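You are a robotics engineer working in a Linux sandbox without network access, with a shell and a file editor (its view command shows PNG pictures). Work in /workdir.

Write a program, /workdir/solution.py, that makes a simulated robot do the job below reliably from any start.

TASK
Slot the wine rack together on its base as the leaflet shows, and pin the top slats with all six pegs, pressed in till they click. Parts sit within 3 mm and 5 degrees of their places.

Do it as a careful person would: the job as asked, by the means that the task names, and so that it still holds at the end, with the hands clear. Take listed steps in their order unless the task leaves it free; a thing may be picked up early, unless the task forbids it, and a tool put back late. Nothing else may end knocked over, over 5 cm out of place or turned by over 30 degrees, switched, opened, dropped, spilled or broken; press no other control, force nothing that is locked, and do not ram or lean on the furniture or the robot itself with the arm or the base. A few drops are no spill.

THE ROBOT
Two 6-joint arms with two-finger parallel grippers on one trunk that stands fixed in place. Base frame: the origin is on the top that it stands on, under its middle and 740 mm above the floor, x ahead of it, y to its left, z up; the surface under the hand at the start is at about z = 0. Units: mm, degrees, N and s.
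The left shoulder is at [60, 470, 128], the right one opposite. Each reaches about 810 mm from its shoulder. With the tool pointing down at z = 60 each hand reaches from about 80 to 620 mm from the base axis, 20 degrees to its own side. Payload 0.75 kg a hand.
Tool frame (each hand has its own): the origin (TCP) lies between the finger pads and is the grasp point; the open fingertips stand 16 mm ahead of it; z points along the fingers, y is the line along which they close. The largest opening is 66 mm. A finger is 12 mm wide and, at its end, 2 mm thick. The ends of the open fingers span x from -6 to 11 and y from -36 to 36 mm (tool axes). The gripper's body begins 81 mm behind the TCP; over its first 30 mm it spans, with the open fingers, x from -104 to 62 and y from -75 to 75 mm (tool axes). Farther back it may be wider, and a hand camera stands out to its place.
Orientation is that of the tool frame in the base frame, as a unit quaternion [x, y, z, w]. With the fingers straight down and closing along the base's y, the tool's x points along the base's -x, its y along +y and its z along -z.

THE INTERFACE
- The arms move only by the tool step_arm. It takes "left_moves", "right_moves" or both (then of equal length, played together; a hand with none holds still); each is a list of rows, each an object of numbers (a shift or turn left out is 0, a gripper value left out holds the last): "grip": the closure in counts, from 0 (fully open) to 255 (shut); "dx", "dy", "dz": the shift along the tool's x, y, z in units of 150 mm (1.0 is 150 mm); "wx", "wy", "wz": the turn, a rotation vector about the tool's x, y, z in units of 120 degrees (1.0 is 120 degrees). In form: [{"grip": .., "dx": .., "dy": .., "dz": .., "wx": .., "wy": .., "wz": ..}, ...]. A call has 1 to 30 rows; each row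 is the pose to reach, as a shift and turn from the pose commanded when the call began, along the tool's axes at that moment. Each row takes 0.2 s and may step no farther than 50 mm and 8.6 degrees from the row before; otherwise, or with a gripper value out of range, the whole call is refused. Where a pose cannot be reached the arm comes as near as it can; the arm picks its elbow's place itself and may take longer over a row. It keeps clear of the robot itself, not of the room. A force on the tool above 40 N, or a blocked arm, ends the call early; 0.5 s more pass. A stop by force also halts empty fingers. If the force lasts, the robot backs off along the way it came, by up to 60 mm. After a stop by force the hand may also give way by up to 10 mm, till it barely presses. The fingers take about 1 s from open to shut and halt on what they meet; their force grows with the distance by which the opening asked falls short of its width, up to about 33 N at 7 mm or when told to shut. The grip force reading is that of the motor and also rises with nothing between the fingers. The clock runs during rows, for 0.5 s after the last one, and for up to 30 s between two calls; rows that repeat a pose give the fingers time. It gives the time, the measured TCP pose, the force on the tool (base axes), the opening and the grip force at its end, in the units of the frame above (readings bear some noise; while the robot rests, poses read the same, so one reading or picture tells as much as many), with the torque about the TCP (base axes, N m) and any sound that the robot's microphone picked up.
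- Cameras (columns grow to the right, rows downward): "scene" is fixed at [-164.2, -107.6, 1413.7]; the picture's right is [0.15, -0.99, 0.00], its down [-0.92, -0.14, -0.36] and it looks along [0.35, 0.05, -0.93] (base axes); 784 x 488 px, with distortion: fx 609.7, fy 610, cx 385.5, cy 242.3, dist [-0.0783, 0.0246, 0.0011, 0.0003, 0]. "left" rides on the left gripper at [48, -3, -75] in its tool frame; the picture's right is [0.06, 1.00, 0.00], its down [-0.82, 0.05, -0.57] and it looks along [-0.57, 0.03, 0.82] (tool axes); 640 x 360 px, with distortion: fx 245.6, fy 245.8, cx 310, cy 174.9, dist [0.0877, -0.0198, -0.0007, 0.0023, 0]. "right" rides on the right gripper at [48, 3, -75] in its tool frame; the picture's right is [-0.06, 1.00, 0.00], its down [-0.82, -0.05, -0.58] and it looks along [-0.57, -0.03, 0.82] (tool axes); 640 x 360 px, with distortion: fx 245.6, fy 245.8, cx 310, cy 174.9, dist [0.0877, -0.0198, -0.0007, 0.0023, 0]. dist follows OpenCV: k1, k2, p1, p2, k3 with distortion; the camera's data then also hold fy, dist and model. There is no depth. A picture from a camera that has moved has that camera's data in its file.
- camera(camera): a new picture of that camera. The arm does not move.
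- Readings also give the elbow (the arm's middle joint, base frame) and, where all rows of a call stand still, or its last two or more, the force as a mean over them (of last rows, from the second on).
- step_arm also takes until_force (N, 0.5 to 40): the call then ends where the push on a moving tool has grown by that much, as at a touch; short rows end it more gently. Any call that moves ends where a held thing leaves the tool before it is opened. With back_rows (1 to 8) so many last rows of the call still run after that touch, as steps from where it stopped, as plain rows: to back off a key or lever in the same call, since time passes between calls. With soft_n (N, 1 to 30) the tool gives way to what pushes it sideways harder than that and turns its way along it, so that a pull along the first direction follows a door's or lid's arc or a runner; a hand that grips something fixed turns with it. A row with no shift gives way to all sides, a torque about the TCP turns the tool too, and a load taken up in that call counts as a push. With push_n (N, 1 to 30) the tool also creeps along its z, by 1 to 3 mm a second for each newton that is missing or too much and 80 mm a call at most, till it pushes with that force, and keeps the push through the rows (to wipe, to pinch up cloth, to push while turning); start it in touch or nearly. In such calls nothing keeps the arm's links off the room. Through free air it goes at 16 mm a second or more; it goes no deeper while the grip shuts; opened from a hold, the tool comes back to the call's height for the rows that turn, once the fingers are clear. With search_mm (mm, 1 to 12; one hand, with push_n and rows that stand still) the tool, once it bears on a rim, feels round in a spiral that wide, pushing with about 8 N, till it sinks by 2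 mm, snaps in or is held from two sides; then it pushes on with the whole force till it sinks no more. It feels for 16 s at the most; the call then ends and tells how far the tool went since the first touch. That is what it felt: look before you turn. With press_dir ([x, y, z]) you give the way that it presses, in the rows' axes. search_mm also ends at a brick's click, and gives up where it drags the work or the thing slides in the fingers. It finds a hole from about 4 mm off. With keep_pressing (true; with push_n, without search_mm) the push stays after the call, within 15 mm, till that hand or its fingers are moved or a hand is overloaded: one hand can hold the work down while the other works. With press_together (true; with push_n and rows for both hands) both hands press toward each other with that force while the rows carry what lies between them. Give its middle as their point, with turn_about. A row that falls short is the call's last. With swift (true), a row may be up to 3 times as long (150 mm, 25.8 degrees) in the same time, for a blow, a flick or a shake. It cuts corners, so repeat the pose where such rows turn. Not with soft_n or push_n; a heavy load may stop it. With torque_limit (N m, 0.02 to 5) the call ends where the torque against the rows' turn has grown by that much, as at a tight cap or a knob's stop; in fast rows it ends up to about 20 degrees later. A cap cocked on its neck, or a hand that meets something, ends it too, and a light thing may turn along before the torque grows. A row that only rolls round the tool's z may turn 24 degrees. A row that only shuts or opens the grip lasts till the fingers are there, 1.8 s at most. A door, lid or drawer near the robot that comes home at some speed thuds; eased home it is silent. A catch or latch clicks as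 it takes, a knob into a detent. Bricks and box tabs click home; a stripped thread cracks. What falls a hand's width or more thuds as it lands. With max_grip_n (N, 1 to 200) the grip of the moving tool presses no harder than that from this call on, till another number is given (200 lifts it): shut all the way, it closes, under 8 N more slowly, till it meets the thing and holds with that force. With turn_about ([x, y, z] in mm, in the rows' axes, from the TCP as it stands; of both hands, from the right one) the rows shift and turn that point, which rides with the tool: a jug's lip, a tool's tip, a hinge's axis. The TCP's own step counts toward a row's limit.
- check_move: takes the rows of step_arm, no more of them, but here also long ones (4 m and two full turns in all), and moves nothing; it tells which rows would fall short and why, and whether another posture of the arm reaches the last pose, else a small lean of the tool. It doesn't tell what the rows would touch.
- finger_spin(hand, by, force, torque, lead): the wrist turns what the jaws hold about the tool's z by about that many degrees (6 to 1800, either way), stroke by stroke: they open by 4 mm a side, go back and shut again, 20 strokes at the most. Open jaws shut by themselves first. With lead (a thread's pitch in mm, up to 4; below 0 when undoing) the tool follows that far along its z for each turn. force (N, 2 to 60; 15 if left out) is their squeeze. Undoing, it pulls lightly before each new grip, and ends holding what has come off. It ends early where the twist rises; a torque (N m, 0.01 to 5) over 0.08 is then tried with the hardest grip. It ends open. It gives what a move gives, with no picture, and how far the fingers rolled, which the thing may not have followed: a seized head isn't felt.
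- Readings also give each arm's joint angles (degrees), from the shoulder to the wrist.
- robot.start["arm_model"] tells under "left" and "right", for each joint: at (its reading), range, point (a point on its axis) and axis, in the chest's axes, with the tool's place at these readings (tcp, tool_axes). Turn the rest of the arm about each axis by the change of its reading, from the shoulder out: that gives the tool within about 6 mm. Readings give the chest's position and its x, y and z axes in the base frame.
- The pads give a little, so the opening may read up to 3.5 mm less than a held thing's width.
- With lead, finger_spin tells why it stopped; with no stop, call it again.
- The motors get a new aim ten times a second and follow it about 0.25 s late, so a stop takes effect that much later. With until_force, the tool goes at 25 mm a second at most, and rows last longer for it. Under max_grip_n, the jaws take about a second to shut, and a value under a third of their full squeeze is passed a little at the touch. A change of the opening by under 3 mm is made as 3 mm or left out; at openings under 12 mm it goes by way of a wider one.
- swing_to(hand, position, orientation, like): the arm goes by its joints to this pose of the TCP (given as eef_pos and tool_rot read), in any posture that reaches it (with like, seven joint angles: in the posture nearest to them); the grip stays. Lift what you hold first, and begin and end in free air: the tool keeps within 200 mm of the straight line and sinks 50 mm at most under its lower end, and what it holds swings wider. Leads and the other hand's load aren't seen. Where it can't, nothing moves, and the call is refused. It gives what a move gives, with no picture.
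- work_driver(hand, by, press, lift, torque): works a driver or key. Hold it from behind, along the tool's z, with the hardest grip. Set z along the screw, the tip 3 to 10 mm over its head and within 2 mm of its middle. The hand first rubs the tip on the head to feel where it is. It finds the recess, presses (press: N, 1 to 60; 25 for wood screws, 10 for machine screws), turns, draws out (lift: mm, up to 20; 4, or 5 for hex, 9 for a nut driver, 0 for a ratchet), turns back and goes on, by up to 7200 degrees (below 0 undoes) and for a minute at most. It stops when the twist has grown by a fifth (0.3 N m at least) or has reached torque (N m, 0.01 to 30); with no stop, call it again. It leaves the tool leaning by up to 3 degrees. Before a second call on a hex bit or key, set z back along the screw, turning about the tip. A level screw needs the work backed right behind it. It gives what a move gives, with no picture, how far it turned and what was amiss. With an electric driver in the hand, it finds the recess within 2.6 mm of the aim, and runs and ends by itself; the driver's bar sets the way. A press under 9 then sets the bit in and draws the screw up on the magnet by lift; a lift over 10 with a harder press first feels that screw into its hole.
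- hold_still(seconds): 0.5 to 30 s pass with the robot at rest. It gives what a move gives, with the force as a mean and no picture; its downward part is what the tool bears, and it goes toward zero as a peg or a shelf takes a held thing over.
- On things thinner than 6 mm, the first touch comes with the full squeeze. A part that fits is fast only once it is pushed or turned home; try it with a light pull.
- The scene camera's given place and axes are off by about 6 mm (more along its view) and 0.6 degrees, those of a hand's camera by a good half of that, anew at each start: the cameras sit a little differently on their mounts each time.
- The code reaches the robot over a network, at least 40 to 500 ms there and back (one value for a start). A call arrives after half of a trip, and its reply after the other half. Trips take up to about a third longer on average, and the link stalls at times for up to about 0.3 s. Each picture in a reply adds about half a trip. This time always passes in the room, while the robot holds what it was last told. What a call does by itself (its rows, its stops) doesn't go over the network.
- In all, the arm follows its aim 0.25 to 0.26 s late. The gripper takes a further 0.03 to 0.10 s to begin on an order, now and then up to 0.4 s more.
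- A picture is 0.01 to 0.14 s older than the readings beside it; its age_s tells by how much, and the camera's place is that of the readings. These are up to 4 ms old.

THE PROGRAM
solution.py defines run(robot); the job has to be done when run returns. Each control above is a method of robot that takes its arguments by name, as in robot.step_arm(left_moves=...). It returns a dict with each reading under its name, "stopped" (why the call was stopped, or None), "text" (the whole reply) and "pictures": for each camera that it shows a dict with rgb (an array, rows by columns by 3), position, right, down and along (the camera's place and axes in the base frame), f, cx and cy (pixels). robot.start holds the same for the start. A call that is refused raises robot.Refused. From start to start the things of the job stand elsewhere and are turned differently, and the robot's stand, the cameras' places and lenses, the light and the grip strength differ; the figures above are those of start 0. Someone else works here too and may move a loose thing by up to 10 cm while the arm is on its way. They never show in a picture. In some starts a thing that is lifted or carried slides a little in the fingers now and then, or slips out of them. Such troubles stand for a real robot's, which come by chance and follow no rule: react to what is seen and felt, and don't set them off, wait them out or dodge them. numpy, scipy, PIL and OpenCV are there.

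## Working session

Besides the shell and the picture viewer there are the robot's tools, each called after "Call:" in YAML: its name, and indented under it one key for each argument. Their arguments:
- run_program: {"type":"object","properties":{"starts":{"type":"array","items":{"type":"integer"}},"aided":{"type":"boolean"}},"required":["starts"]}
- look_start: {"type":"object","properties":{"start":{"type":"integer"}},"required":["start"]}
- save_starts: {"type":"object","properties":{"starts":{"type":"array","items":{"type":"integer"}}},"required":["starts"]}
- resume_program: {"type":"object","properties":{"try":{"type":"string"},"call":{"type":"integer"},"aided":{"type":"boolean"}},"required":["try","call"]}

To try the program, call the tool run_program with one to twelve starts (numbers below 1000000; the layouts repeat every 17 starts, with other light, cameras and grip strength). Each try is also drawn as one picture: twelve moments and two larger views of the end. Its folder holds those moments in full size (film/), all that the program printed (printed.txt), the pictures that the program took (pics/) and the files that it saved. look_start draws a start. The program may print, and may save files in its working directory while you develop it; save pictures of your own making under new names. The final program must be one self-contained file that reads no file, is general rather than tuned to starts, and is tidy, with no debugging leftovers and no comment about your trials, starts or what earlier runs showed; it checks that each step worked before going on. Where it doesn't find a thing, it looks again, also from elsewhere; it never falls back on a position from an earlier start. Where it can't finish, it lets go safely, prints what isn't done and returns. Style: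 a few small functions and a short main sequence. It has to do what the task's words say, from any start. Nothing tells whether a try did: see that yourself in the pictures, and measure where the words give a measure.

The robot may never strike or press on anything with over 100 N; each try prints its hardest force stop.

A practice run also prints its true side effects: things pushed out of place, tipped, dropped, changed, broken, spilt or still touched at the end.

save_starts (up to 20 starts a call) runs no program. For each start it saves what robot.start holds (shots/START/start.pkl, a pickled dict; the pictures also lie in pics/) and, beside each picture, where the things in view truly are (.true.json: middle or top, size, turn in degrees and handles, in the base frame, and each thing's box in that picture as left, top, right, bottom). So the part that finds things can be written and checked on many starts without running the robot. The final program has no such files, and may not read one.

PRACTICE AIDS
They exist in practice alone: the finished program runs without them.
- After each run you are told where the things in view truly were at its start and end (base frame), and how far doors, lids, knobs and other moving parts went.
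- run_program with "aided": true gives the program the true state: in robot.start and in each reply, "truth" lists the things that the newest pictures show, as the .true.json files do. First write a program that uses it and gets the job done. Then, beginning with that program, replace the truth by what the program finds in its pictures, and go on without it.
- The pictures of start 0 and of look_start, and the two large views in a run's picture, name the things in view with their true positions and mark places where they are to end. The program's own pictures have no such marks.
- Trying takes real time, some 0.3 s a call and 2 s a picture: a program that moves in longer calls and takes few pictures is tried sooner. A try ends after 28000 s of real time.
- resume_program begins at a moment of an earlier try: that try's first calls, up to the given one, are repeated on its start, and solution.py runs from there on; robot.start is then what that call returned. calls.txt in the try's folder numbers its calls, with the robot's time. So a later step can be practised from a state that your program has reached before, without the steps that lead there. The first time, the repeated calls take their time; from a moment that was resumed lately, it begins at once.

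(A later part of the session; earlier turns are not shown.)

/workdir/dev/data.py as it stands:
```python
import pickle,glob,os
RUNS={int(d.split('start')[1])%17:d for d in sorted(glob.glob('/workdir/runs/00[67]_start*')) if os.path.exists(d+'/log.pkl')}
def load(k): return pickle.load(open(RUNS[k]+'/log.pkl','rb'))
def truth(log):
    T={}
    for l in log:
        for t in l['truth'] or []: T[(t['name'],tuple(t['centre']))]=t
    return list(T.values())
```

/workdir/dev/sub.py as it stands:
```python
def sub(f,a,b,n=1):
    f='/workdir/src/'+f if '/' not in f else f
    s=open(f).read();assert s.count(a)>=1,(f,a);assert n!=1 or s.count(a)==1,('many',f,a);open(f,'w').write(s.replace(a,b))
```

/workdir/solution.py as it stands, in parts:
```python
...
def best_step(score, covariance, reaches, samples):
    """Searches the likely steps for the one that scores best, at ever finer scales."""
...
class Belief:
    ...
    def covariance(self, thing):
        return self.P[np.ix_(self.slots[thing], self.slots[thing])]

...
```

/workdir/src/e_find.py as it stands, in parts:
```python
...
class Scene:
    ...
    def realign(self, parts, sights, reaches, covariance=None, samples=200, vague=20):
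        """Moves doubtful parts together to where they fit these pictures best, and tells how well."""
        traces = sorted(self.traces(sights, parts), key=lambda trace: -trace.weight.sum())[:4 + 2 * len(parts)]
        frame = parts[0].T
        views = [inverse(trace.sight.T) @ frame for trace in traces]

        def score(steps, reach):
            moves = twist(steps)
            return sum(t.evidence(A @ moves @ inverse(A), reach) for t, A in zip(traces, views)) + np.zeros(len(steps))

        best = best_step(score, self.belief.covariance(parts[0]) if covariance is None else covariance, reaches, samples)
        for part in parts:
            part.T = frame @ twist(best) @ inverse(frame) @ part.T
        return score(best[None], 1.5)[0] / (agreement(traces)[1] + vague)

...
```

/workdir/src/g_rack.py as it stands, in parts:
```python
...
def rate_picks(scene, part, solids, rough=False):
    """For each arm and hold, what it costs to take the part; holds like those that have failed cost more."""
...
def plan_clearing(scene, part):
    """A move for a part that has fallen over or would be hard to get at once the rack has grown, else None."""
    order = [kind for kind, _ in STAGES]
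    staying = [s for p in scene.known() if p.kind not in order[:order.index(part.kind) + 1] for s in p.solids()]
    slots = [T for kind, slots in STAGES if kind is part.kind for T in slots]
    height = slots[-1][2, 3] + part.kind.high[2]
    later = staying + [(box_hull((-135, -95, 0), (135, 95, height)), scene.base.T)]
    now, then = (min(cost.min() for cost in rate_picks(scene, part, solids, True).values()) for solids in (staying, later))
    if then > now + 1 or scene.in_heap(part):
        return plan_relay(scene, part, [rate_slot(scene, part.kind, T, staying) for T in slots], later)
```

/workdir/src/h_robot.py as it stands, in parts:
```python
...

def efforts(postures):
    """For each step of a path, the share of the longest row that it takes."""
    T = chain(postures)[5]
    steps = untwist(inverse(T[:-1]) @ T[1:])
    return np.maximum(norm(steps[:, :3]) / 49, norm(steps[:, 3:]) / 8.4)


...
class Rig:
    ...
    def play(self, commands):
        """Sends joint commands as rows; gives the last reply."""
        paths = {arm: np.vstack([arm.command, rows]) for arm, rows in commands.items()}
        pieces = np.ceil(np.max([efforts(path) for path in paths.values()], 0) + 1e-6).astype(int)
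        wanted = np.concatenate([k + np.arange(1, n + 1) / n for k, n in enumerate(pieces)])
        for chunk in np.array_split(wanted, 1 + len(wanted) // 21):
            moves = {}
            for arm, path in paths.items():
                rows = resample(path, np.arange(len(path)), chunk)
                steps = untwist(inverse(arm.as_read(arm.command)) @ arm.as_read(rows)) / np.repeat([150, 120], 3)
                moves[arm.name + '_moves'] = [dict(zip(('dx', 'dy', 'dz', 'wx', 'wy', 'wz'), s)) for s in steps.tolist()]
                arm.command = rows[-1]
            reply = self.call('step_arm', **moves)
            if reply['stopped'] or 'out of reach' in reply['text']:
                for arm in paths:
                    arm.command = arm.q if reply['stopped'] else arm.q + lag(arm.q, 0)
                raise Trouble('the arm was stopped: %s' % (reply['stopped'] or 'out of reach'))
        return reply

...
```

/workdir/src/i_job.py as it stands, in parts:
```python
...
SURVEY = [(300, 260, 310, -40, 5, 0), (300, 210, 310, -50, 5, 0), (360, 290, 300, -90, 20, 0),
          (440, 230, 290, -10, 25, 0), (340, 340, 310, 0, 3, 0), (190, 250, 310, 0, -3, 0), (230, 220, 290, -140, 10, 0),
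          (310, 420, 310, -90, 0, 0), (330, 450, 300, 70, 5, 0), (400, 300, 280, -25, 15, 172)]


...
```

```bash
cd /workdir/dev; cat fh.py | head -50; ls cal | wc -l
```

```text
"""Harness: surveys with cached calibration, and the truth of each layout."""
from rp import *
import data,d1
EXTRA={0:[(447,-483)],3:[(496,-407),(585,-183)],4:[(508,-82),(487,-10)],5:[(564,-237)],6:[(554,-156),(309,-487)],7:[(629,-197),(85,-234)],8:[(510,-222),(625,-184)],9:[(490,-316),(561,-26)],10:[(520,-61)],12:[(618,-13)],13:[(673,-172)],14:[(416,-9),(625,194)],15:[(585,-286),(434,-194)]}
if not os.path.exists('cal/truth.pkl'):
    pickle.dump({k:[(d1.NAMES[t['name']].name,t['centre'][:2],t['yaw']) for t in data.truth(data.load(k)) if t['name'] in d1.NAMES]+[('peg',list(p),0) for p in EXTRA.get(k,[])] for k in range(17)},open('cal/truth.pkl','wb'))
TRUTH=pickle.load(open('cal/truth.pkl','rb'))
NEW=[os.path.basename(d) for d in sorted(glob.glob('/workdir/runs/01[89]_start*')+glob.glob('/workdir/runs/0[2-9]?_start*')) if glob.glob(d+'/snap/00*.pkl')]
def get(key):
    """key: layout number of the old surveys, or a run's name"""
    if isinstance(key,int): S,sights,_=d1.setup(key);k=key
    else: S,sights=Run(key).survey();k=int(key.split('start')[1])%17
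    f='cal/%s.pkl'%key
    if not os.path.exists(f):
        S.calibrate_arms(sights)
        pickle.dump(([(a.offset,a.root,a.mount) for a in S.arms],S.overview.T,S.base.T,S.belief.P,S.belief.strayed,[s.wobble for s in sights]),open(f,'wb'))
    A,S.overview.T,S.base.T,P,st,W=pickle.load(open(f,'rb'));n=36+6+6
    S.belief.P[:n,:n]=P[:n,:n];S.belief.strayed[:n]=st[:n]
    for a,v in zip(S.arms,A): a.offset,a.root,a.mount=v
    for s,w in zip(sights,W): s.wobble=w;s.nudge(np.zeros(6))
    return S,sights,TRUTH[k]
def judge(S,T):
    d=[]
    for n,c,_ in T:
        ps=[p.middle()[:2]-c for p in S.known() if p.kind.name==n]
        d.append(min(ps,key=norm) if ps else np.array([999,999.]))
    m=np.median(d,0)
    missed=[(n[0],int(c[0]),int(c[1])) for (n,c,_),e in zip(T,d) if norm(e-m)>9]
    false=[(name(S,p),*p.middle()[:2].round().astype(int).tolist()) for p in S.known() if p.kind.name in [t[0] for t in T] and min(norm(p.middle()[:2]-m-c) for n,c,_ in T if n==p.kind.name)>9]
    return m,missed,false
def keys(args): return [int(a) if a.isdigit() else a for a in args] or list(range(17))+NEW
def one(key):
    S,sights,T=get(key);t=time.process_time()
    S.find(sights);t=time.process_time()-t
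    tr=S.traces(sights,S.known())
    for x in tr: x.equations(1)
    m,missed,false=judge(S,T)
    return '%s %.0fs %s missed %s false %s %s\n     %s'%(key,t,m,missed,false,[p.kind.name for p in (S.parts[1],S.parts[13]) if p.T is None],' '.join('%s%d'%(p.kind.name[0],100*agreement(tr,[p])[0]) for p in S.known()))
if __name__=='__main__':
    from multiprocessing import Pool
    with Pool(2,maxtasksperchild=1) as P:
        for r in P.imap(one,keys(sys.argv[1:])): print(r,flush=True)
42
```

```bash
cd /workdir/dev; keys=$(ls cal | sed 's/.pkl//' | grep -v truth); timeout 570 python3 fh.py $keys | grep -v "^     " | cut -c1-150; awk 'length>120 {print FILENAME": "FNR": "length}' ../src/*.py
```

```text
0 19s [-1.3  0.2] missed [] false [] []
018_start34 19s [-1.1  1. ] missed [] false [] []
018_start36 19s [-1.33808282 -0.60068928] missed [] false [] []
018_start37 19s [ 7.31605913 -2.79236626] missed [] false [] []
018_start38 20s [-0.29771702  0.14133959] missed [] false [] []
018_start39 20s [6.37289452 1.0439553 ] missed [] false [] []
018_start40 17s [ 0.05210969 -0.69064917] missed [] false [] []
018_start41 18s [ 2.66323656 -0.020392  ] missed [] false [] []
018_start42 20s [-0.14200477  3.0265628 ] missed [] false [] []
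018_start43 20s [-0.40942273 -2.69465167] missed [] false [] []
018_start44 18s [1.6781992  0.09181072] missed [] false [] []
018_start45 18s [-0.84083584  2.18268044] missed [] false [] []
018_start46 18s [ 2.4096941  -1.77118524] missed [] false [] []
022_start47 19s [ 0.68807292 -2.08409601] missed [] false [] []
022_start48 18s [ 2.63461297 -1.12702381] missed [] false [] []
022_start49 18s [ 1.16869907 -1.32130664] missed [] false [] []
022_start50 17s [ 2.86109223 -3.79203022] missed [] false [] []
022_start52 18s [-1.03082305 -6.84842474] missed [] false [] []
022_start53 18s [-1.35734812 -1.12275262] missed [] false [] []
022_start55 19s [-1.76216953 -1.53562234] missed [] false [] []
022_start56 18s [ 2.63923619 -0.76767229] missed [] false [] []
022_start57 18s [9.82251959e-04 1.90184446e+00] missed [] false [] []
022_start58 18s [2.43756453 0.22096244] missed [] false [] []
022_start59 18s [-1.09302746 -0.18026373] missed [] false [] []
022_start60 18s [ 2.77785107 -2.51802113] missed [] false [] []
1 18s [3.41099678 0.376542  ] missed [] false [] []
10 18s [ 0.32865569 -0.01941111] missed [] false [] []
11 19s [0.79458519 3.35668873] missed [] false [] []
12 19s [ 1.44099447 -1.1651188 ] missed [] false [] []
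13 19s [ 0.6155316  -0.59409164] missed [] false [] []
14 19s [ 2.78965856 -0.09017663] missed [] false [] []
15 19s [ 1.82230805 -3.19727929] missed [] false [] []
16 18s [ 2.69901745 -0.96681793] missed [] false [] []
2 18s [-0.8942185  -0.64884258] missed [] false [] []
3 18s [ 7.73439765 -0.41303586] missed [] false [] []
4 19s [ 0.40148013 -3.29128904] missed [] false [] []
5 18s [ 3.25414869 -0.54297212] missed [] false [] []
6 18s [0.34416103 2.17569343] missed [] false [] []
7 18s [1.12031529 1.13977475] missed [] false [] []
8 18s [-0.6497196   2.57903192] missed [] false [] []
9 18s [-0.38939209 -0.7362227 ] missed [] false [] []
../src/e_find.py: 211: 121
../src/g_rack.py: 250: 123
../src/h_robot.py: 63: 121
../src/i_job.py: 5: 121
```

```bash
cd /workdir; ./e <<'E'
from sub import sub
sub('e_find.py', """        best = best_step(score, self.belief.covariance(parts[0]) if covariance is None else covariance, reaches, samples)
""", """        covariance = self.belief.covariance(parts[0]) if covariance is None else covariance
        best = best_step(score, covariance, reaches, samples)
""")
sub('g_rack.py', """    now, then = (min(cost.min() for cost in rate_picks(scene, part, solids, True).values()) for solids in (staying, later))
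""", """    now, then = (np.min(list(rate_picks(scene, part, solids, True).values())) for solids in (staying, later))
""")
sub('h_robot.py', """                moves[arm.name + '_moves'] = [dict(zip(('dx', 'dy', 'dz', 'wx', 'wy', 'wz'), s)) for s in steps.tolist()]
""", """                moves[arm.name + '_moves'] = [dict(zip(ROW_KEYS, step)) for step in steps.tolist()]
""")
sub('h_robot.py', """def efforts(postures):""", """ROW_KEYS = ('dx', 'dy', 'dz', 'wx', 'wy', 'wz')


def efforts(postures):""")
sub('i_job.py', """          (440, 230, 290, -10, 25, 0), (340, 340, 310, 0, 3, 0), (190, 250, 310, 0, -3, 0), (230, 220, 290, -140, 10, 0),
          (310, 420, 310, -90, 0, 0), (330, 450, 300, 70, 5, 0), (400, 300, 280, -25, 15, 172)]""", """          (440, 230, 290, -10, 25, 0), (340, 340, 310, 0, 3, 0), (190, 250, 310, 0, -3, 0),
          (230, 220, 290, -140, 10, 0), (310, 420, 310, -90, 0, 0), (330, 450, 300, 70, 5, 0),
          (400, 300, 280, -25, 15, 172)]""")
E
awk 'length>120 {print FILENAME": "FNR": "length}' src/*.py; cp -r src bak/src_036; cat build.py; python3 build.py final; wc solution.py; python3 -c "import solution"; grep -n -E "open\(|import |pickle|dev" solution.py
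```

```text
import glob,sys
src=''.join(open(f).read() for f in sorted(glob.glob('/workdir/src/[a-y]_*.py'))).rstrip()+'\n'
open('/workdir/dev/rack.py','w').write(src)
if len(sys.argv)>1:
    extra=''.join(open(f).read() for f in sys.argv[1:] if f!='final')
    open('/workdir/solution.py','w').write(src+extra)
  2269  13629 108516 solution.py
5:import contextlib
6:import copy
8:import cv2
9:import numpy as np
10:from scipy.sparse.csgraph import dijkstra
11:from scipy.spatial import ConvexHull
12:from scipy.spatial.transform import Rotation
```

Call:
run_program:
  starts: [114,115,116,117,118,119,120,121,122,123,124,125]

```text
start 114: the program ran to its end; ended at 1526 s after 807 calls; force stops 0; side effects: none; picture: runs/036_start114/film.png
truly, at the start (base frame, mm): wine rack base middle [358.0, 103.0, 18.0], turned -95.0 degrees; scalloped rail middle [237.0, 358.0, 28.0], turned -122.0 degrees; scalloped rail middle [122.0, 51.0, 28.0], turned -105.0 degrees; notched side board middle [241.0, -194.0, 38.0], turned -102.0 degrees; notched side board middle [303.0, -147.0, 38.0], turned -95.0 degrees; scalloped rail middle [335.0, 386.0, 28.0], turned -91.0 degrees; scalloped rail middle [388.0, 400.0, 28.0], turned -87.0 degrees; drilled side board middle [353.0, -157.0, 38.0], turned -96.0 degrees; drilled side board middle [400.0, -160.0, 38.0], turned -90.0 degrees; top slat middle [204.0, 66.0, 6.0], turned -93.0 degrees; top slat middle [459.0, 408.0, 6.0], turned -97.0 degrees; top slat middle [423.0, -317.0, 6.0], turned 11.0 degrees; oak peg middle [532.0, 77.0, 6.0], turned -58.0 degrees; oak peg middle [501.0, -43.0, 6.0], turned 17.0 degrees; oak peg middle [457.0, -49.0, 6.0], turned 39.0 degrees; oak peg middle [594.0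, 135.0, 6.0], turned 98.0 degrees
truly, at the end (base frame, mm): wine rack base middle [338.0, 124.0, 18.0], turned -95.0 degrees; scalloped rail middle [395.0, 120.0, 148.0], turned -95.0 degrees; scalloped rail middle [280.0, 130.0, 148.0], turned -95.0 degrees; notched side board middle [328.0, 20.0, 98.0], turned -5.0 degrees; notched side board middle [347.0, 229.0, 98.0], turned -5.0 degrees; scalloped rail middle [396.0, 119.0, 48.0], turned -95.0 degrees; scalloped rail middle [280.0, 129.0, 48.0], turned -95.0 degrees; drilled side board middle [347.0, 230.0, 198.0], turned -5.0 degrees; drilled side board middle [328.0, 21.0, 198.0], turned 175.0 degrees; top slat middle [393.0, 121.0, 239.0], turned -95.0 degrees; top slat middle [282.0, 130.0, 239.0], turned -95.0 degrees; top slat middle [337.0, 125.0, 239.0], turned 85.0 degrees; oak peg middle [347.0, 230.0, 238.0], turned 113.0 degrees; oak peg middle [383.0, 16.0, 239.0], turned -109.0 degrees; oak peg middle [328.0, 21.0, 238.0], turned -98.0 degrees; oak peg middle [272.0, 25.0, 238.0], turned 104.0 degrees
Trying again, as something has been moved
The rack is built and pinned.

start 115: the program ran to its end; ended at 1462 s after 751 calls; force stops 0; side effects: none; picture: runs/036_start115/film.png
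truly, at the start (base frame, mm): wine rack base middle [362.0, 63.0, 18.0], turned -93.0 degrees; scalloped rail middle [264.0, 401.0, 28.0], turned -86.0 degrees; scalloped rail middle [145.0, 283.0, 28.0], turned -107.0 degrees; notched side board middle [246.0, -162.0, 38.0], turned -94.0 degrees; notched side board middle [171.0, -93.0, 38.0], turned -89.0 degrees; scalloped rail middle [330.0, 325.0, 28.0], turned -100.0 degrees; scalloped rail middle [400.0, 480.0, 28.0], turned 89.0 degrees; drilled side board middle [351.0, -155.0, 38.0], turned -84.0 degrees; drilled side board middle [400.0, -160.0, 38.0], turned -90.0 degrees; top slat middle [226.0, 81.0, 6.0], turned -92.0 degrees; top slat middle [486.0, 328.0, 6.0], turned 106.0 degrees; top slat middle [424.0, -360.0, 6.0], turned -11.0 degrees; oak peg middle [523.0, 155.0, 6.0], turned -55.0 degrees; oak peg middle [621.0, -95.0, 6.0], turned -99.0 degrees; oak peg middle [533.0, 65.0, 6.0], turned 155.0 degrees; oak peg middle [564.0, -176.0, 6.0], turned -29.0 degrees
truly, at the end (base frame, mm): wine rack base middle [362.0, 63.0, 18.0], turned -93.0 degrees; scalloped rail middle [304.0, 66.0, 148.0], turned 87.0 degrees; scalloped rail middle [419.0, 59.0, 148.0], turned 87.0 degrees; notched side board middle [356.0, -42.0, 98.0], turned -3.0 degrees; notched side board middle [367.0, 168.0, 98.0], turned -3.0 degrees; scalloped rail middle [420.0, 60.0, 48.0], turned -93.0 degrees; scalloped rail middle [304.0, 66.0, 48.0], turned -93.0 degrees; drilled side board middle [356.0, -42.0, 198.0], turned 177.0 degrees; drilled side board middle [367.0, 168.0, 198.0], turned 177.0 degrees; top slat middle [417.0, 59.0, 239.0], turned 87.0 degrees; top slat middle [305.0, 66.0, 239.0], turned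 87.0 degrees; top slat middle [361.0, 62.0, 239.0], turned -93.0 degrees; oak peg middle [367.0, 168.0, 238.0], turned 97.0 degrees; oak peg middle [423.0, 164.0, 238.0], turned 102.0 degrees; oak peg middle [300.0, -39.0, 238.0], turned -96.0 degrees; oak peg middle [356.0, -43.0, 238.0], turned -95.0 degrees
The rack is built and pinned.

start 116: the program ran to its end; ended at 1567 s after 856 calls; force stops 0; side effects: none; picture: runs/036_start116/film.png
truly, at the start (base frame, mm): wine rack base middle [365.0, 150.0, 18.0], turned -86.0 degrees; scalloped rail middle [181.0, 482.0, 28.0], turned -92.0 degrees; scalloped rail middle [262.0, 429.0, 28.0], turned -103.0 degrees; notched side board middle [120.0, -23.0, 38.0], turned -100.0 degrees; notched side board middle [279.0, -81.0, 38.0], turned -98.0 degrees; scalloped rail middle [330.0, 438.0, 28.0], turned -92.0 degrees; scalloped rail middle [376.0, 454.0, 28.0], turned -88.0 degrees; drilled side board middle [325.0, -130.0, 38.0], turned -91.0 degrees; drilled side board middle [422.0, -129.0, 38.0], turned -89.0 degrees; top slat middle [125.0, 208.0, 6.0], turned 106.0 degrees; top slat middle [433.0, 527.0, 6.0], turned -92.0 degrees; top slat middle [471.0, -382.0, 6.0], turned -31.0 degrees; oak peg middle [221.0, -99.0, 6.0], turned -167.0 degrees; oak peg middle [134.0, -212.0, 6.0], turned -126.0 degrees; oak peg middle [534.0, 61.0, 6.0], turned -60.0 degrees; oak peg middle [232.0, 99.0, 6.0], turned -1.0 degrees
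truly, at the end (base frame, mm): wine rack base middle [423.0, 169.0, 18.0], turned -86.0 degrees; scalloped rail middle [480.0, 174.0, 148.0], turned -86.0 degrees; scalloped rail middle [365.0, 165.0, 48.0], turned 94.0 degrees; notched side board middle [430.0, 65.0, 98.0], turned 4.0 degrees; notched side board middle [415.0, 274.0, 98.0], turned 4.0 degrees; scalloped rail middle [481.0, 173.0, 48.0], turned 94.0 degrees; scalloped rail middle [364.0, 165.0, 148.0], turned 94.0 degrees; drilled side board middle [414.0, 275.0, 198.0], turned 4.0 degrees; drilled side board middle [429.0, 65.0, 198.0], turned -176.0 degrees; top slat middle [477.0, 174.0, 239.0], turned -86.0 degrees; top slat middle [366.0, 166.0, 239.0], turned 94.0 degrees; top slat middle [421.0, 170.0, 239.0], turned 94.0 degrees; oak peg middle [429.0, 65.0, 239.0], turned -112.0 degrees; oak peg middle [485.0, 69.0, 239.0], turned -115.0 degrees; oak peg middle [414.0, 275.0, 238.0], turned 124.0 degrees; oak peg middle [374.0, 61.0, 238.0], turned 73.0 degrees
Trying again, as something has been moved
Trying again, as the arm was stopped: stopped in row 6 (left hand): the held thing left the tool; the commanded pose is now the measured one
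The rack is built and pinned.

start 117: the program ran to its end; ended at 1406 s after 826 calls; force stops 0; side effects: none; picture: runs/036_start117/film.png
truly, at the start (base frame, mm): wine rack base middle [436.0, -13.0, 18.0], turned 101.0 degrees; scalloped rail middle [240.0, 201.0, 28.0], turned -87.0 degrees; scalloped rail middle [310.0, 308.0, 28.0], turned 95.0 degrees; notched side board middle [245.0, -255.0, 38.0], turned -89.0 degrees; notched side board middle [304.0, -258.0, 38.0], turned -91.0 degrees; scalloped rail middle [147.0, 207.0, 28.0], turned 73.0 degrees; scalloped rail middle [378.0, 290.0, 28.0], turned -90.0 degrees; drilled side board middle [339.0, -249.0, 38.0], turned -89.0 degrees; drilled side board middle [388.0, -250.0, 38.0], turned -87.0 degrees; top slat middle [78.0, -176.0, 6.0], turned 99.0 degrees; top slat middle [478.0, 301.0, 6.0], turned 85.0 degrees; top slat middle [244.0, -501.0, 6.0], turned 72.0 degrees; oak peg middle [594.0, -97.0, 6.0], turned 5.0 degrees; oak peg middle [259.0, -44.0, 6.0], turned -16.0 degrees; oak peg middle [385.0, -418.0, 6.0], turned -21.0 degrees; oak peg middle [568.0, -385.0, 6.0], turned -124.0 degrees
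truly, at the end (base frame, mm): wine rack base middle [436.0, -13.0, 18.0], turned 101.0 degrees; scalloped rail middle [378.0, -23.0, 148.0], turned 101.0 degrees; scalloped rail middle [493.0, -2.0, 48.0], turned -79.0 degrees; notched side board middle [455.0, -116.0, 98.0], turned -169.0 degrees; notched side board middle [415.0, 90.0, 98.0], turned 11.0 degrees; scalloped rail middle [492.0, -1.0, 148.0], turned 101.0 degrees; scalloped rail middle [379.0, -24.0, 48.0], turned -79.0 degrees; drilled side board middle [454.0, -115.0, 198.0], turned -169.0 degrees; drilled side board middle [415.0, 91.0, 198.0], turned -169.0 degrees; top slat middle [489.0, -1.0, 239.0], turned 101.0 degrees; top slat middle [434.0, -12.0, 239.0], turned 101.0 degrees; top slat middle [380.0, -22.0, 239.0], turned -79.0 degrees; oak peg middle [399.0, -126.0, 238.0], turned -79.0 degrees; oak peg middle [360.0, 81.0, 238.0], turned -168.0 degrees; oak peg middle [415.0, 91.0, 238.0], turned -152.0 degrees; oak peg middle [454.0, -115.0, 239.0], turned -125.0 degrees
Trying again, as something has been moved
Trying again, as the slat has not stayed in its place
The rack is built and pinned.

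start 118: the program ran to its end; ended at 1800 s after 810 calls; force stops 0; side effects: none; picture: runs/036_start118/film.png
truly, at the start (base frame, mm): wine rack base middle [339.0, -3.0, 18.0], turned -90.0 degrees; scalloped rail middle [205.0, 282.0, 28.0], turned -88.0 degrees; scalloped rail middle [264.0, 261.0, 28.0], turned -89.0 degrees; notched side board middle [244.0, -229.0, 38.0], turned -100.0 degrees; notched side board middle [307.0, -302.0, 38.0], turned -91.0 degrees; scalloped rail middle [113.0, 153.0, 28.0], turned 81.0 degrees; scalloped rail middle [306.0, 264.0, 28.0], turned 89.0 degrees; drilled side board middle [346.0, -270.0, 38.0], turned -89.0 degrees; drilled side board middle [405.0, -298.0, 38.0], turned -76.0 degrees; top slat middle [155.0, -117.0, 6.0], turned 76.0 degrees; top slat middle [412.0, 348.0, 6.0], turned -121.0 degrees; top slat middle [362.0, -466.0, 6.0], turned 2.0 degrees; oak peg middle [574.0, 53.0, 6.0], turned -47.0 degrees; oak peg middle [563.0, -314.0, 6.0], turned 91.0 degrees; oak peg middle [466.0, 22.0, 6.0], turned 51.0 degrees; oak peg middle [554.0, -81.0, 6.0], turned 50.0 degrees
truly, at the end (base frame, mm): wine rack base middle [339.0, -3.0, 18.0], turned -90.0 degrees; scalloped rail middle [397.0, -3.0, 48.0], turned 90.0 degrees; scalloped rail middle [280.0, -3.0, 148.0], turned 90.0 degrees; notched side board middle [339.0, -108.0, 98.0], turned -180.0 degrees; notched side board middle [338.0, 102.0, 98.0], turned -180.0 degrees; scalloped rail middle [281.0, -3.0, 48.0], turned 90.0 degrees; scalloped rail middle [396.0, -2.0, 148.0], turned 90.0 degrees; drilled side board middle [337.0, 103.0, 198.0], turned 1.0 degrees; drilled side board middle [339.0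, -107.0, 198.0], turned -180.0 degrees; top slat middle [338.0, -2.0, 239.0], turned 90.0 degrees; top slat middle [282.0, -3.0, 239.0], turned 91.0 degrees; top slat middle [394.0, -1.0, 239.0], turned -90.0 degrees; oak peg middle [281.0, 102.0, 238.0], turned 64.0 degrees; oak peg middle [395.0, -107.0, 238.0], turned -105.0 degrees; oak peg middle [337.0, 103.0, 238.0], turned 73.0 degrees; oak peg middle [393.0, 104.0, 239.0], turned 74.0 degrees
The rack is built and pinned.

start 119: the program ran to its end; ended at 3571 s after 1570 calls; force stops 6, the hardest at 55 N; side effects: rack peg3 on the floor; picture: runs/036_start119/film.png
truly, at the start (base frame, mm): wine rack base middle [357.0, 8.0, 18.0], turned -86.0 degrees; scalloped rail middle [87.0, 217.0, 28.0], turned -75.0 degrees; scalloped rail middle [368.0, 327.0, 28.0], turned -91.0 degrees; notched side board middle [322.0, -264.0, 38.0], turned -90.0 degrees; notched side board middle [276.0, -294.0, 38.0], turned -86.0 degrees; scalloped rail middle [280.0, 294.0, 28.0], turned -76.0 degrees; scalloped rail middle [513.0, 163.0, 28.0], turned -98.0 degrees; drilled side board middle [363.0, -217.0, 38.0], turned -95.0 degrees; drilled side board middle [405.0, -255.0, 38.0], turned -90.0 degrees; top slat middle [191.0, 18.0, 6.0], turned -90.0 degrees; top slat middle [441.0, 270.0, 6.0], turned -94.0 degrees; top slat middle [94.0, -207.0, 6.0], turned 88.0 degrees; oak peg middle [512.0, -119.0, 6.0], turned -18.0 degrees; oak peg middle [580.0, -183.0, 6.0], turned -70.0 degrees; oak peg middle [612.0, -237.0, 6.0], turned 11.0 degrees; oak peg middle [605.0, -115.0, 6.0], turned -37.0 degrees
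truly, at the end (base frame, mm): 
Trying again, as the peg has not stayed in its place
Trying again, as the peg cannot be made out
Trying again, as the peg cannot be made out
Trying again, as the arm was stopped: stopped in row 3 (right hand): the force on the tool passed its limit at 40 N (the readings are from after the stop); the commanded pose is now the measured one
Trying again, as the peg has not stayed in its place
Trying again, as the base cannot be made out
Trying again, as something has been moved
Trying again, as something has been moved
Trying again, as the arm was stopped: stopped in row 8 (left hand): the force on the tool passed its limit at 49 N (the readings are from after the stop); the commanded pose is now the measured one
Trying again, as the arm was stopped: stopped in row 6 (left hand): the force on the tool passed its limit at 55 N (the readings are from after the stop); the commanded pose is now the measured one
Trying again, as the arm was stopped: stopped in row 7 (left hand): the force on the tool passed its limit at 46 N (the readings are from after the stop); the commanded pose is now the measured one
Trying again, as the arm was stopped: stopped in row 6 (left hand): the force on the tool passed its limit at 47 N (the readings are from after the stop); the commanded pose is now the measured one
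Trying again, as the arm was stopped: stopped in row 7 (left hand): the force on the tool passed its limit at 43 N (the readings are from after the stop); the commanded pose is now the measured one
Giving up, as the slat cannot be made out
Not in place: drilled board, slat, slat, slat, peg, peg, peg, peg

start 120: the program ran to its end; ended at 1404 s after 752 calls; force stops 0; side effects: none; picture: runs/036_start120/film.png
truly, at the start (base frame, mm): wine rack base middle [370.0, 142.0, 18.0], turned -88.0 degrees; scalloped rail middle [236.0, 435.0, 28.0], turned -90.0 degrees; scalloped rail middle [275.0, 420.0, 28.0], turned -90.0 degrees; notched side board middle [149.0, -32.0, 38.0], turned -84.0 degrees; notched side board middle [237.0, -75.0, 38.0], turned -79.0 degrees; scalloped rail middle [432.0, 405.0, 28.0], turned 101.0 degrees; scalloped rail middle [346.0, 416.0, 28.0], turned -76.0 degrees; drilled side board middle [331.0, -76.0, 38.0], turned -98.0 degrees; drilled side board middle [398.0, -96.0, 38.0], turned -104.0 degrees; top slat middle [177.0, 273.0, 6.0], turned -84.0 degrees; top slat middle [512.0, 491.0, 6.0], turned 87.0 degrees; top slat middle [336.0, -287.0, 6.0], turned 167.0 degrees; oak peg middle [245.0, 222.0, 6.0], turned -153.0 degrees; oak peg middle [628.0, 50.0, 6.0], turned -124.0 degrees; oak peg middle [507.0, 27.0, 6.0], turned 80.0 degrees; oak peg middle [610.0, 6.0, 6.0], turned -56.0 degrees
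truly, at the end (base frame, mm): wine rack base middle [370.0, 142.0, 18.0], turned -88.0 degrees; scalloped rail middle [426.0, 145.0, 148.0], turned 92.0 degrees; scalloped rail middle [311.0, 142.0, 148.0], turned -88.0 degrees; notched side board middle [366.0, 248.0, 98.0], turned 2.0 degrees; notched side board middle [372.0, 38.0, 98.0], turned 2.0 degrees; scalloped rail middle [311.0, 141.0, 48.0], turned 92.0 degrees; scalloped rail middle [427.0, 144.0, 48.0], turned -88.0 degrees; drilled side board middle [365.0, 249.0, 198.0], turned 2.0 degrees; drilled side board middle [371.0, 39.0, 198.0], turned -178.0 degrees; top slat middle [424.0, 146.0, 239.0], turned 91.0 degrees; top slat middle [312.0, 142.0, 239.0], turned -88.0 degrees; top slat middle [368.0, 144.0, 239.0], turned -88.0 degrees; oak peg middle [309.0, 247.0, 238.0], turned 62.0 degrees; oak peg middle [371.0, 39.0, 239.0], turned 178.0 degrees; oak peg middle [421.0, 250.0, 238.0], turned 93.0 degrees; oak peg middle [315.0, 38.0, 239.0], turned 150.0 degrees
The rack is built and pinned.

start 121: the program ran to its end; ended at 1605 s after 790 calls; force stops 0; side effects: none; picture: runs/036_start121/film.png
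truly, at the start (base frame, mm): wine rack base middle [360.0, 68.0, 18.0], turned -98.0 degrees; scalloped rail middle [104.0, 320.0, 28.0], turned -168.0 degrees; scalloped rail middle [270.0, 395.0, 28.0], turned -94.0 degrees; notched side board middle [193.0, -167.0, 38.0], turned -99.0 degrees; notched side board middle [281.0, -167.0, 38.0], turned -95.0 degrees; scalloped rail middle [337.0, 386.0, 28.0], turned -94.0 degrees; scalloped rail middle [418.0, 417.0, 28.0], turned 104.0 degrees; drilled side board middle [347.0, -156.0, 38.0], turned -97.0 degrees; drilled side board middle [400.0, -160.0, 38.0], turned -90.0 degrees; top slat middle [121.0, 142.0, 6.0], turned -111.0 degrees; top slat middle [502.0, 390.0, 6.0], turned -93.0 degrees; top slat middle [337.0, -394.0, 6.0], turned 133.0 degrees; oak peg middle [480.0, -307.0, 6.0], turned 78.0 degrees; oak peg middle [557.0, -211.0, 6.0], turned 95.0 degrees; oak peg middle [491.0, -32.0, 6.0], turned 160.0 degrees; oak peg middle [513.0, 122.0, 6.0], turned 25.0 degrees
truly, at the end (base frame, mm): wine rack base middle [361.0, 67.0, 18.0], turned -98.0 degrees; scalloped rail middle [417.0, 59.0, 148.0], turned -98.0 degrees; scalloped rail middle [303.0, 74.0, 148.0], turned -98.0 degrees; notched side board middle [374.0, 171.0, 98.0], turned -8.0 degrees; notched side board middle [346.0, -37.0, 98.0], turned -8.0 degrees; scalloped rail middle [418.0, 59.0, 48.0], turned 82.0 degrees; scalloped rail middle [303.0, 75.0, 48.0], turned 82.0 degrees; drilled side board middle [374.0, 170.0, 198.0], turned -8.0 degrees; drilled side board middle [346.0, -38.0, 198.0], turned 172.0 degrees; top slat middle [360.0, 67.0, 239.0], turned -98.0 degrees; top slat middle [304.0, 74.0, 239.0], turned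 -98.0 degrees; top slat middle [415.0, 59.0, 239.0], turned 82.0 degrees; oak peg middle [290.0, -30.0, 238.0], turned -100.0 degrees; oak peg middle [319.0, 178.0, 238.0], turned 67.0 degrees; oak peg middle [401.0, -45.0, 238.0], turned -83.0 degrees; oak peg middle [430.0, 163.0, 238.0], turned 113.0 degrees
Trying again, as the arm was stopped: stopped in row 7 (left hand): the held thing left the tool; the commanded pose is now the measured one
The rack is built and pinned.

start 122: the program ran to its end; ended at 1348 s after 733 calls; force stops 0; side effects: none; picture: runs/036_start122/film.png
truly, at the start (base frame, mm): wine rack base middle [382.0, -26.0, 18.0], turned 103.0 degrees; scalloped rail middle [237.0, 272.0, 28.0], turned -90.0 degrees; scalloped rail middle [304.0, 253.0, 28.0], turned 106.0 degrees; notched side board middle [132.0, -228.0, 38.0], turned -69.0 degrees; notched side board middle [244.0, -227.0, 38.0], turned -93.0 degrees; scalloped rail middle [142.0, 269.0, 28.0], turned -102.0 degrees; scalloped rail middle [398.0, 361.0, 28.0], turned -96.0 degrees; drilled side board middle [345.0, -260.0, 38.0], turned -90.0 degrees; drilled side board middle [400.0, -260.0, 38.0], turned -90.0 degrees; top slat middle [158.0, 4.0, 6.0], turned 129.0 degrees; top slat middle [479.0, 309.0, 6.0], turned -81.0 degrees; top slat middle [287.0, -491.0, 6.0], turned -144.0 degrees; oak peg middle [554.0, -390.0, 6.0], turned -27.0 degrees; oak peg middle [601.0, -392.0, 6.0], turned -2.0 degrees; oak peg middle [581.0, 4.0, 6.0], turned 50.0 degrees; oak peg middle [525.0, -84.0, 6.0], turned -90.0 degrees
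truly, at the end (base frame, mm): wine rack base middle [381.0, -27.0, 18.0], turned 104.0 degrees; scalloped rail middle [324.0, -40.0, 148.0], turned -76.0 degrees; scalloped rail middle [437.0, -13.0, 48.0], turned -76.0 degrees; notched side board middle [356.0, 75.0, 98.0], turned 14.0 degrees; notched side board middle [405.0, -129.0, 98.0], turned -166.0 degrees; scalloped rail middle [437.0, -13.0, 148.0], turned 104.0 degrees; scalloped rail middle [325.0, -40.0, 48.0], turned -76.0 degrees; drilled side board middle [355.0, 76.0, 198.0], turned -166.0 degrees; drilled side board middle [405.0, -128.0, 198.0], turned -166.0 degrees; top slat middle [326.0, -39.0, 239.0], turned 104.0 degrees; top slat middle [434.0, -13.0, 239.0], turned -76.0 degrees; top slat middle [380.0, -26.0, 239.0], turned 104.0 degrees; oak peg middle [355.0, 76.0, 238.0], turned -122.0 degrees; oak peg middle [405.0, -129.0, 238.0], turned -123.0 degrees; oak peg middle [301.0, 62.0, 238.0], turned 61.0 degrees; oak peg middle [459.0, -115.0, 239.0], turned -94.0 degrees
Trying again, as the arm was stopped: stopped in row 8 (left hand): the held thing left the tool; the commanded pose is now the measured one
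The rack is built and pinned.

start 123: the program ran to its end; ended at 1468 s after 808 calls; force stops 0; side effects: none; picture: runs/036_start123/film.png
truly, at the start (base frame, mm): wine rack base middle [357.0, 5.0, 18.0], turned -94.0 degrees; scalloped rail middle [188.0, 327.0, 28.0], turned -92.0 degrees; scalloped rail middle [514.0, 320.0, 28.0], turned 92.0 degrees; notched side board middle [107.0, -198.0, 38.0], turned -75.0 degrees; notched side board middle [237.0, -240.0, 38.0], turned -117.0 degrees; scalloped rail middle [283.0, 277.0, 28.0], turned -76.0 degrees; scalloped rail middle [380.0, 274.0, 28.0], turned -93.0 degrees; drilled side board middle [357.0, -229.0, 38.0], turned -83.0 degrees; drilled side board middle [403.0, -244.0, 38.0], turned -88.0 degrees; top slat middle [207.0, 44.0, 6.0], turned -89.0 degrees; top slat middle [432.0, 281.0, 6.0], turned -91.0 degrees; top slat middle [293.0, -410.0, 6.0], turned -164.0 degrees; oak peg middle [554.0, -274.0, 6.0], turned 83.0 degrees; oak peg middle [617.0, -398.0, 6.0], turned -47.0 degrees; oak peg middle [578.0, -126.0, 6.0], turned -121.0 degrees; oak peg middle [578.0, -16.0, 6.0], turned -19.0 degrees
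truly, at the end (base frame, mm): wine rack base middle [357.0, 5.0, 18.0], turned -94.0 degrees; scalloped rail middle [414.0, 1.0, 148.0], turned 86.0 degrees; scalloped rail middle [299.0, 9.0, 48.0], turned 86.0 degrees; notched side board middle [363.0, 110.0, 98.0], turned -4.0 degrees; notched side board middle [349.0, -100.0, 98.0], turned 176.0 degrees; scalloped rail middle [298.0, 9.0, 148.0], turned -94.0 degrees; scalloped rail middle [415.0, 1.0, 48.0], turned -94.0 degrees; drilled side board middle [349.0, -100.0, 198.0], turned 176.0 degrees; drilled side board middle [363.0, 110.0, 198.0], turned -4.0 degrees; top slat middle [355.0, 5.0, 239.0], turned -94.0 degrees; top slat middle [300.0, 9.0, 239.0], turned -94.0 degrees; top slat middle [411.0, 1.0, 239.0], turned 86.0 degrees; oak peg middle [307.0, 113.0, 238.0], turned -153.0 degrees; oak peg middle [362.0, 110.0, 238.0], turned 100.0 degrees; oak peg middle [418.0, 106.0, 238.0], turned 97.0 degrees; oak peg middle [349.0, -100.0, 238.0], turned -106.0 degrees
The rack is built and pinned.

start 124: the program ran to its end; ended at 1315 s after 771 calls; force stops 0; side effects: none; picture: runs/036_start124/film.png
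truly, at the start (base frame, mm): wine rack base middle [407.0, 116.0, 18.0], turned 96.0 degrees; scalloped rail middle [217.0, 340.0, 28.0], turned -106.0 degrees; scalloped rail middle [322.0, 421.0, 28.0], turned -95.0 degrees; notched side board middle [254.0, -159.0, 38.0], turned -90.0 degrees; notched side board middle [290.0, -160.0, 38.0], turned -90.0 degrees; scalloped rail middle [492.0, 395.0, 28.0], turned 87.0 degrees; scalloped rail middle [373.0, 428.0, 28.0], turned -89.0 degrees; drilled side board middle [340.0, -179.0, 38.0], turned -78.0 degrees; drilled side board middle [399.0, -175.0, 38.0], turned -94.0 degrees; top slat middle [114.0, 35.0, 6.0], turned -93.0 degrees; top slat middle [432.0, 407.0, 6.0], turned -91.0 degrees; top slat middle [529.0, -366.0, 6.0], turned -17.0 degrees; oak peg middle [586.0, -105.0, 6.0], turned -101.0 degrees; oak peg middle [569.0, -37.0, 6.0], turned -46.0 degrees; oak peg middle [613.0, 44.0, 6.0], turned 172.0 degrees; oak peg middle [563.0, 87.0, 6.0], turned -51.0 degrees
truly, at the end (base frame, mm): wine rack base middle [407.0, 116.0, 18.0], turned 97.0 degrees; scalloped rail middle [464.0, 123.0, 48.0], turned 97.0 degrees; scalloped rail middle [463.0, 123.0, 148.0], turned -83.0 degrees; notched side board middle [394.0, 221.0, 98.0], turned 6.0 degrees; notched side board middle [418.0, 12.0, 98.0], turned -174.0 degrees; scalloped rail middle [349.0, 110.0, 48.0], turned 97.0 degrees; scalloped rail middle [348.0, 111.0, 148.0], turned -83.0 degrees; drilled side board middle [393.0, 221.0, 198.0], turned 6.0 degrees; drilled side board middle [418.0, 13.0, 198.0], turned -174.0 degrees; top slat middle [461.0, 123.0, 239.0], turned -83.0 degrees; top slat middle [350.0, 111.0, 239.0],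 turned -83.0 degrees; top slat middle [405.0, 117.0, 239.0], turned 97.0 degrees; oak peg middle [337.0, 215.0, 238.0], turned 115.0 degrees; oak peg middle [449.0, 228.0, 238.0], turned 111.0 degrees; oak peg middle [473.0, 19.0, 238.0], turned -149.0 degrees; oak peg middle [418.0, 13.0, 238.0], turned -101.0 degrees
The rack is built and pinned.

start 125: the program ran to its end; ended at 1316 s after 754 calls; force stops 0; side effects: none; picture: runs/036_start125/film.png
truly, at the start (base frame, mm): wine rack base middle [345.0, 6.0, 18.0], turned -174.0 degrees; scalloped rail middle [335.0, 265.0, 28.0], turned 84.0 degrees; scalloped rail middle [257.0, 297.0, 28.0], turned 85.0 degrees; notched side board middle [246.0, -251.0, 38.0], turned -81.0 degrees; notched side board middle [290.0, -260.0, 38.0], turned -90.0 degrees; scalloped rail middle [495.0, 157.0, 28.0], turned 90.0 degrees; scalloped rail middle [384.0, 254.0, 28.0], turned -88.0 degrees; drilled side board middle [343.0, -272.0, 38.0], turned -85.0 degrees; drilled side board middle [417.0, -250.0, 38.0], turned -95.0 degrees; top slat middle [145.0, -20.0, 6.0], turned 77.0 degrees; top slat middle [440.0, 280.0, 6.0], turned -90.0 degrees; top slat middle [364.0, -398.0, 6.0], turned -2.0 degrees; oak peg middle [297.0, -127.0, 6.0], turned -166.0 degrees; oak peg middle [656.0, -195.0, 6.0], turned 31.0 degrees; oak peg middle [62.0, -160.0, 6.0], turned -102.0 degrees; oak peg middle [434.0, -465.0, 6.0], turned -78.0 degrees
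truly, at the end (base frame, mm): wine rack base middle [345.0, 7.0, 18.0], turned -174.0 degrees; scalloped rail middle [350.0, -50.0, 148.0], turned -174.0 degrees; scalloped rail middle [351.0, -51.0, 48.0], turned 6.0 degrees; notched side board middle [240.0, -3.0, 98.0], turned 96.0 degrees; notched side board middle [449.0, 18.0, 98.0], turned -84.0 degrees; scalloped rail middle [339.0, 65.0, 48.0], turned -174.0 degrees; scalloped rail middle [338.0, 65.0, 148.0], turned -174.0 degrees; drilled side board middle [448.0, 18.0, 198.0], turned -84.0 degrees; drilled side board middle [239.0, -3.0, 198.0], turned -84.0 degrees; top slat middle [343.0, 8.0, 239.0], turned -174.0 degrees; top slat middle [338.0, 64.0, 239.0], turned 6.0 degrees; top slat middle [350.0, -48.0, 239.0], turned -174.0 degrees; oak peg middle [245.0, -58.0, 238.0], turned -86.0 degrees; oak peg middle [234.0, 53.0, 238.0], turned -100.0 degrees; oak peg middle [448.0, 19.0, 239.0], turned -134.0 degrees; oak peg middle [239.0, -3.0, 238.0], turned -88.0 degrees
Trying again, as out of reach of the right arm
The rack is built and pinned.
```

View /workdir/runs/036_start119/film.png

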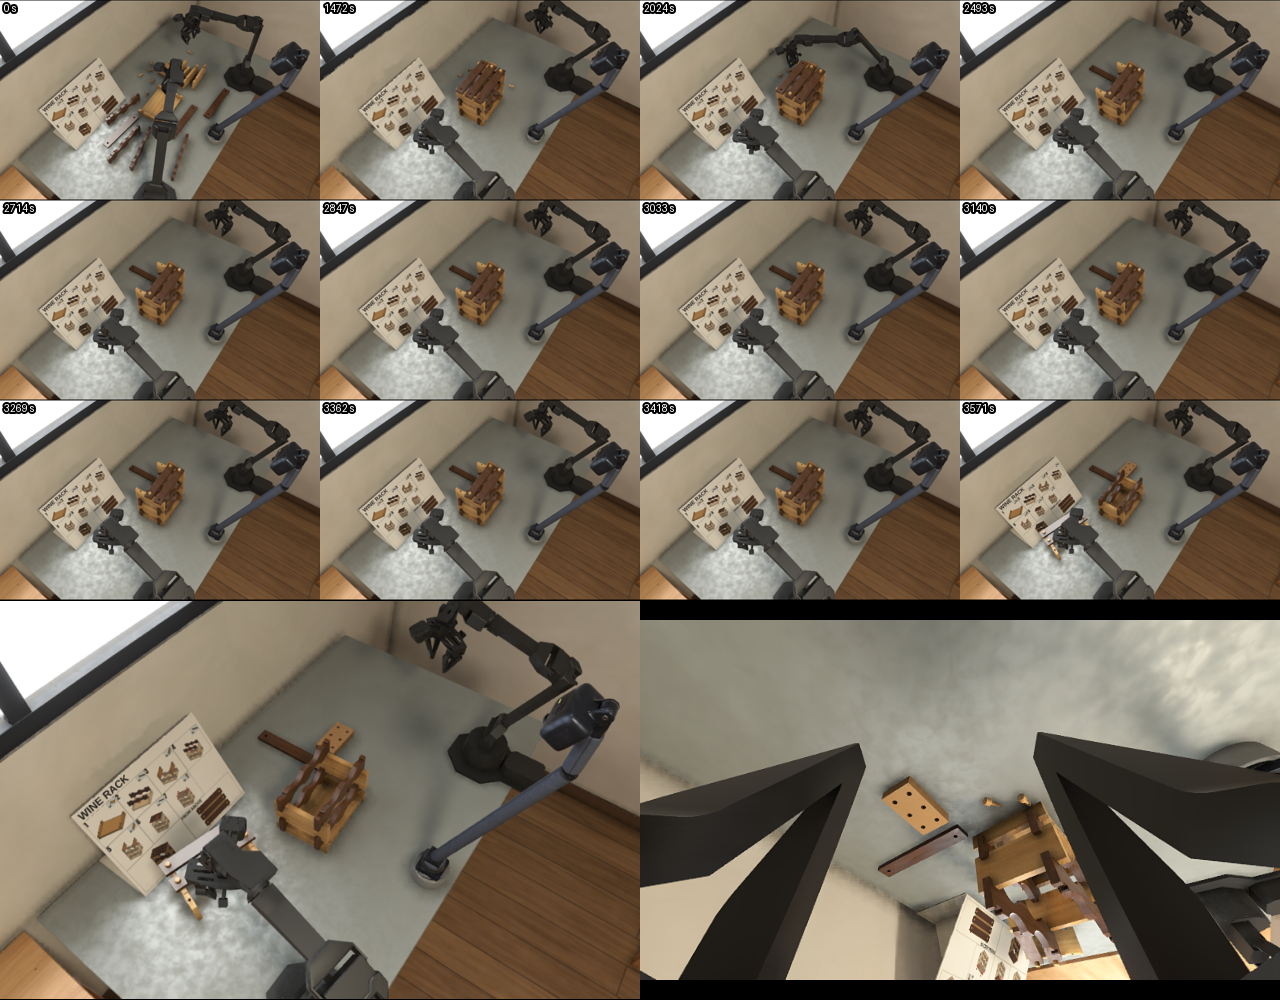

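```bash
cd /workdir; ls runs/036_start119 runs/036_start119/film; head -3 runs/036_start119/calls.txt; wc -l runs/036_start119/calls.txt; grep -n "swing_to" runs/036_start119/calls.txt | cut -c1-60 | tr '\n' ';' | cut -c1-2500
```

```text
runs/036_start119:
calls.txt
film
film.png
pics
printed.txt
solution.py

runs/036_start119/film:
00_0s.png
01_1472s.png
02_2024s.png
03_2493s.png
04_2714s.png
05_2847s.png
06_3033s.png
07_3140s.png
08_3269s.png
09_3362s.png
10_3418s.png
11_3571s.png
1 0.2 s camera
2 0.6 s camera
3 1.1 s camera
1570 runs/036_start119/calls.txt
4:4 3.1 s swing_to;5:5 4.5 s swing_to;487:487 896.0 s swing_to;490:490 905.1 s swing_to;702:702 1447.1 s swing_to;705:705 1454.9 s swing_to;874:874 1893.6 s swing_to;877:877 1901.4 s swing_to;1012:1012 2148.6 s swing_to;1014:1014 2153.6 s swing_to;1078:1078 2265.6 s swing_to;1080:1080 2271.0 s swing_to;1098:1098 2303.0 s swing_to;1101:1101 2310.8 s swing_to;1243:1243 2703.9 s swing_to;1245:1245 2706.4 s swing_to;1378:1378 3080.0 s swing_to;1380:1380 3082.8 s swing_to;1527:1527 3504.6 s swing_to;1529:1529 3507.2 s swing_to;1534:1534 3512.7 s swing_to;1536:1536 3515.3 s swing_to;1541:1541 3521.2 s swing_to;1543:1543 3523.8 s swing_to;1548:1548 3529.5 s swing_to;1550:1550 3532.1 s swing_to;1562:1562 3557.2 s swing_to;1566:1566 3565.8 s swing_to;
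```

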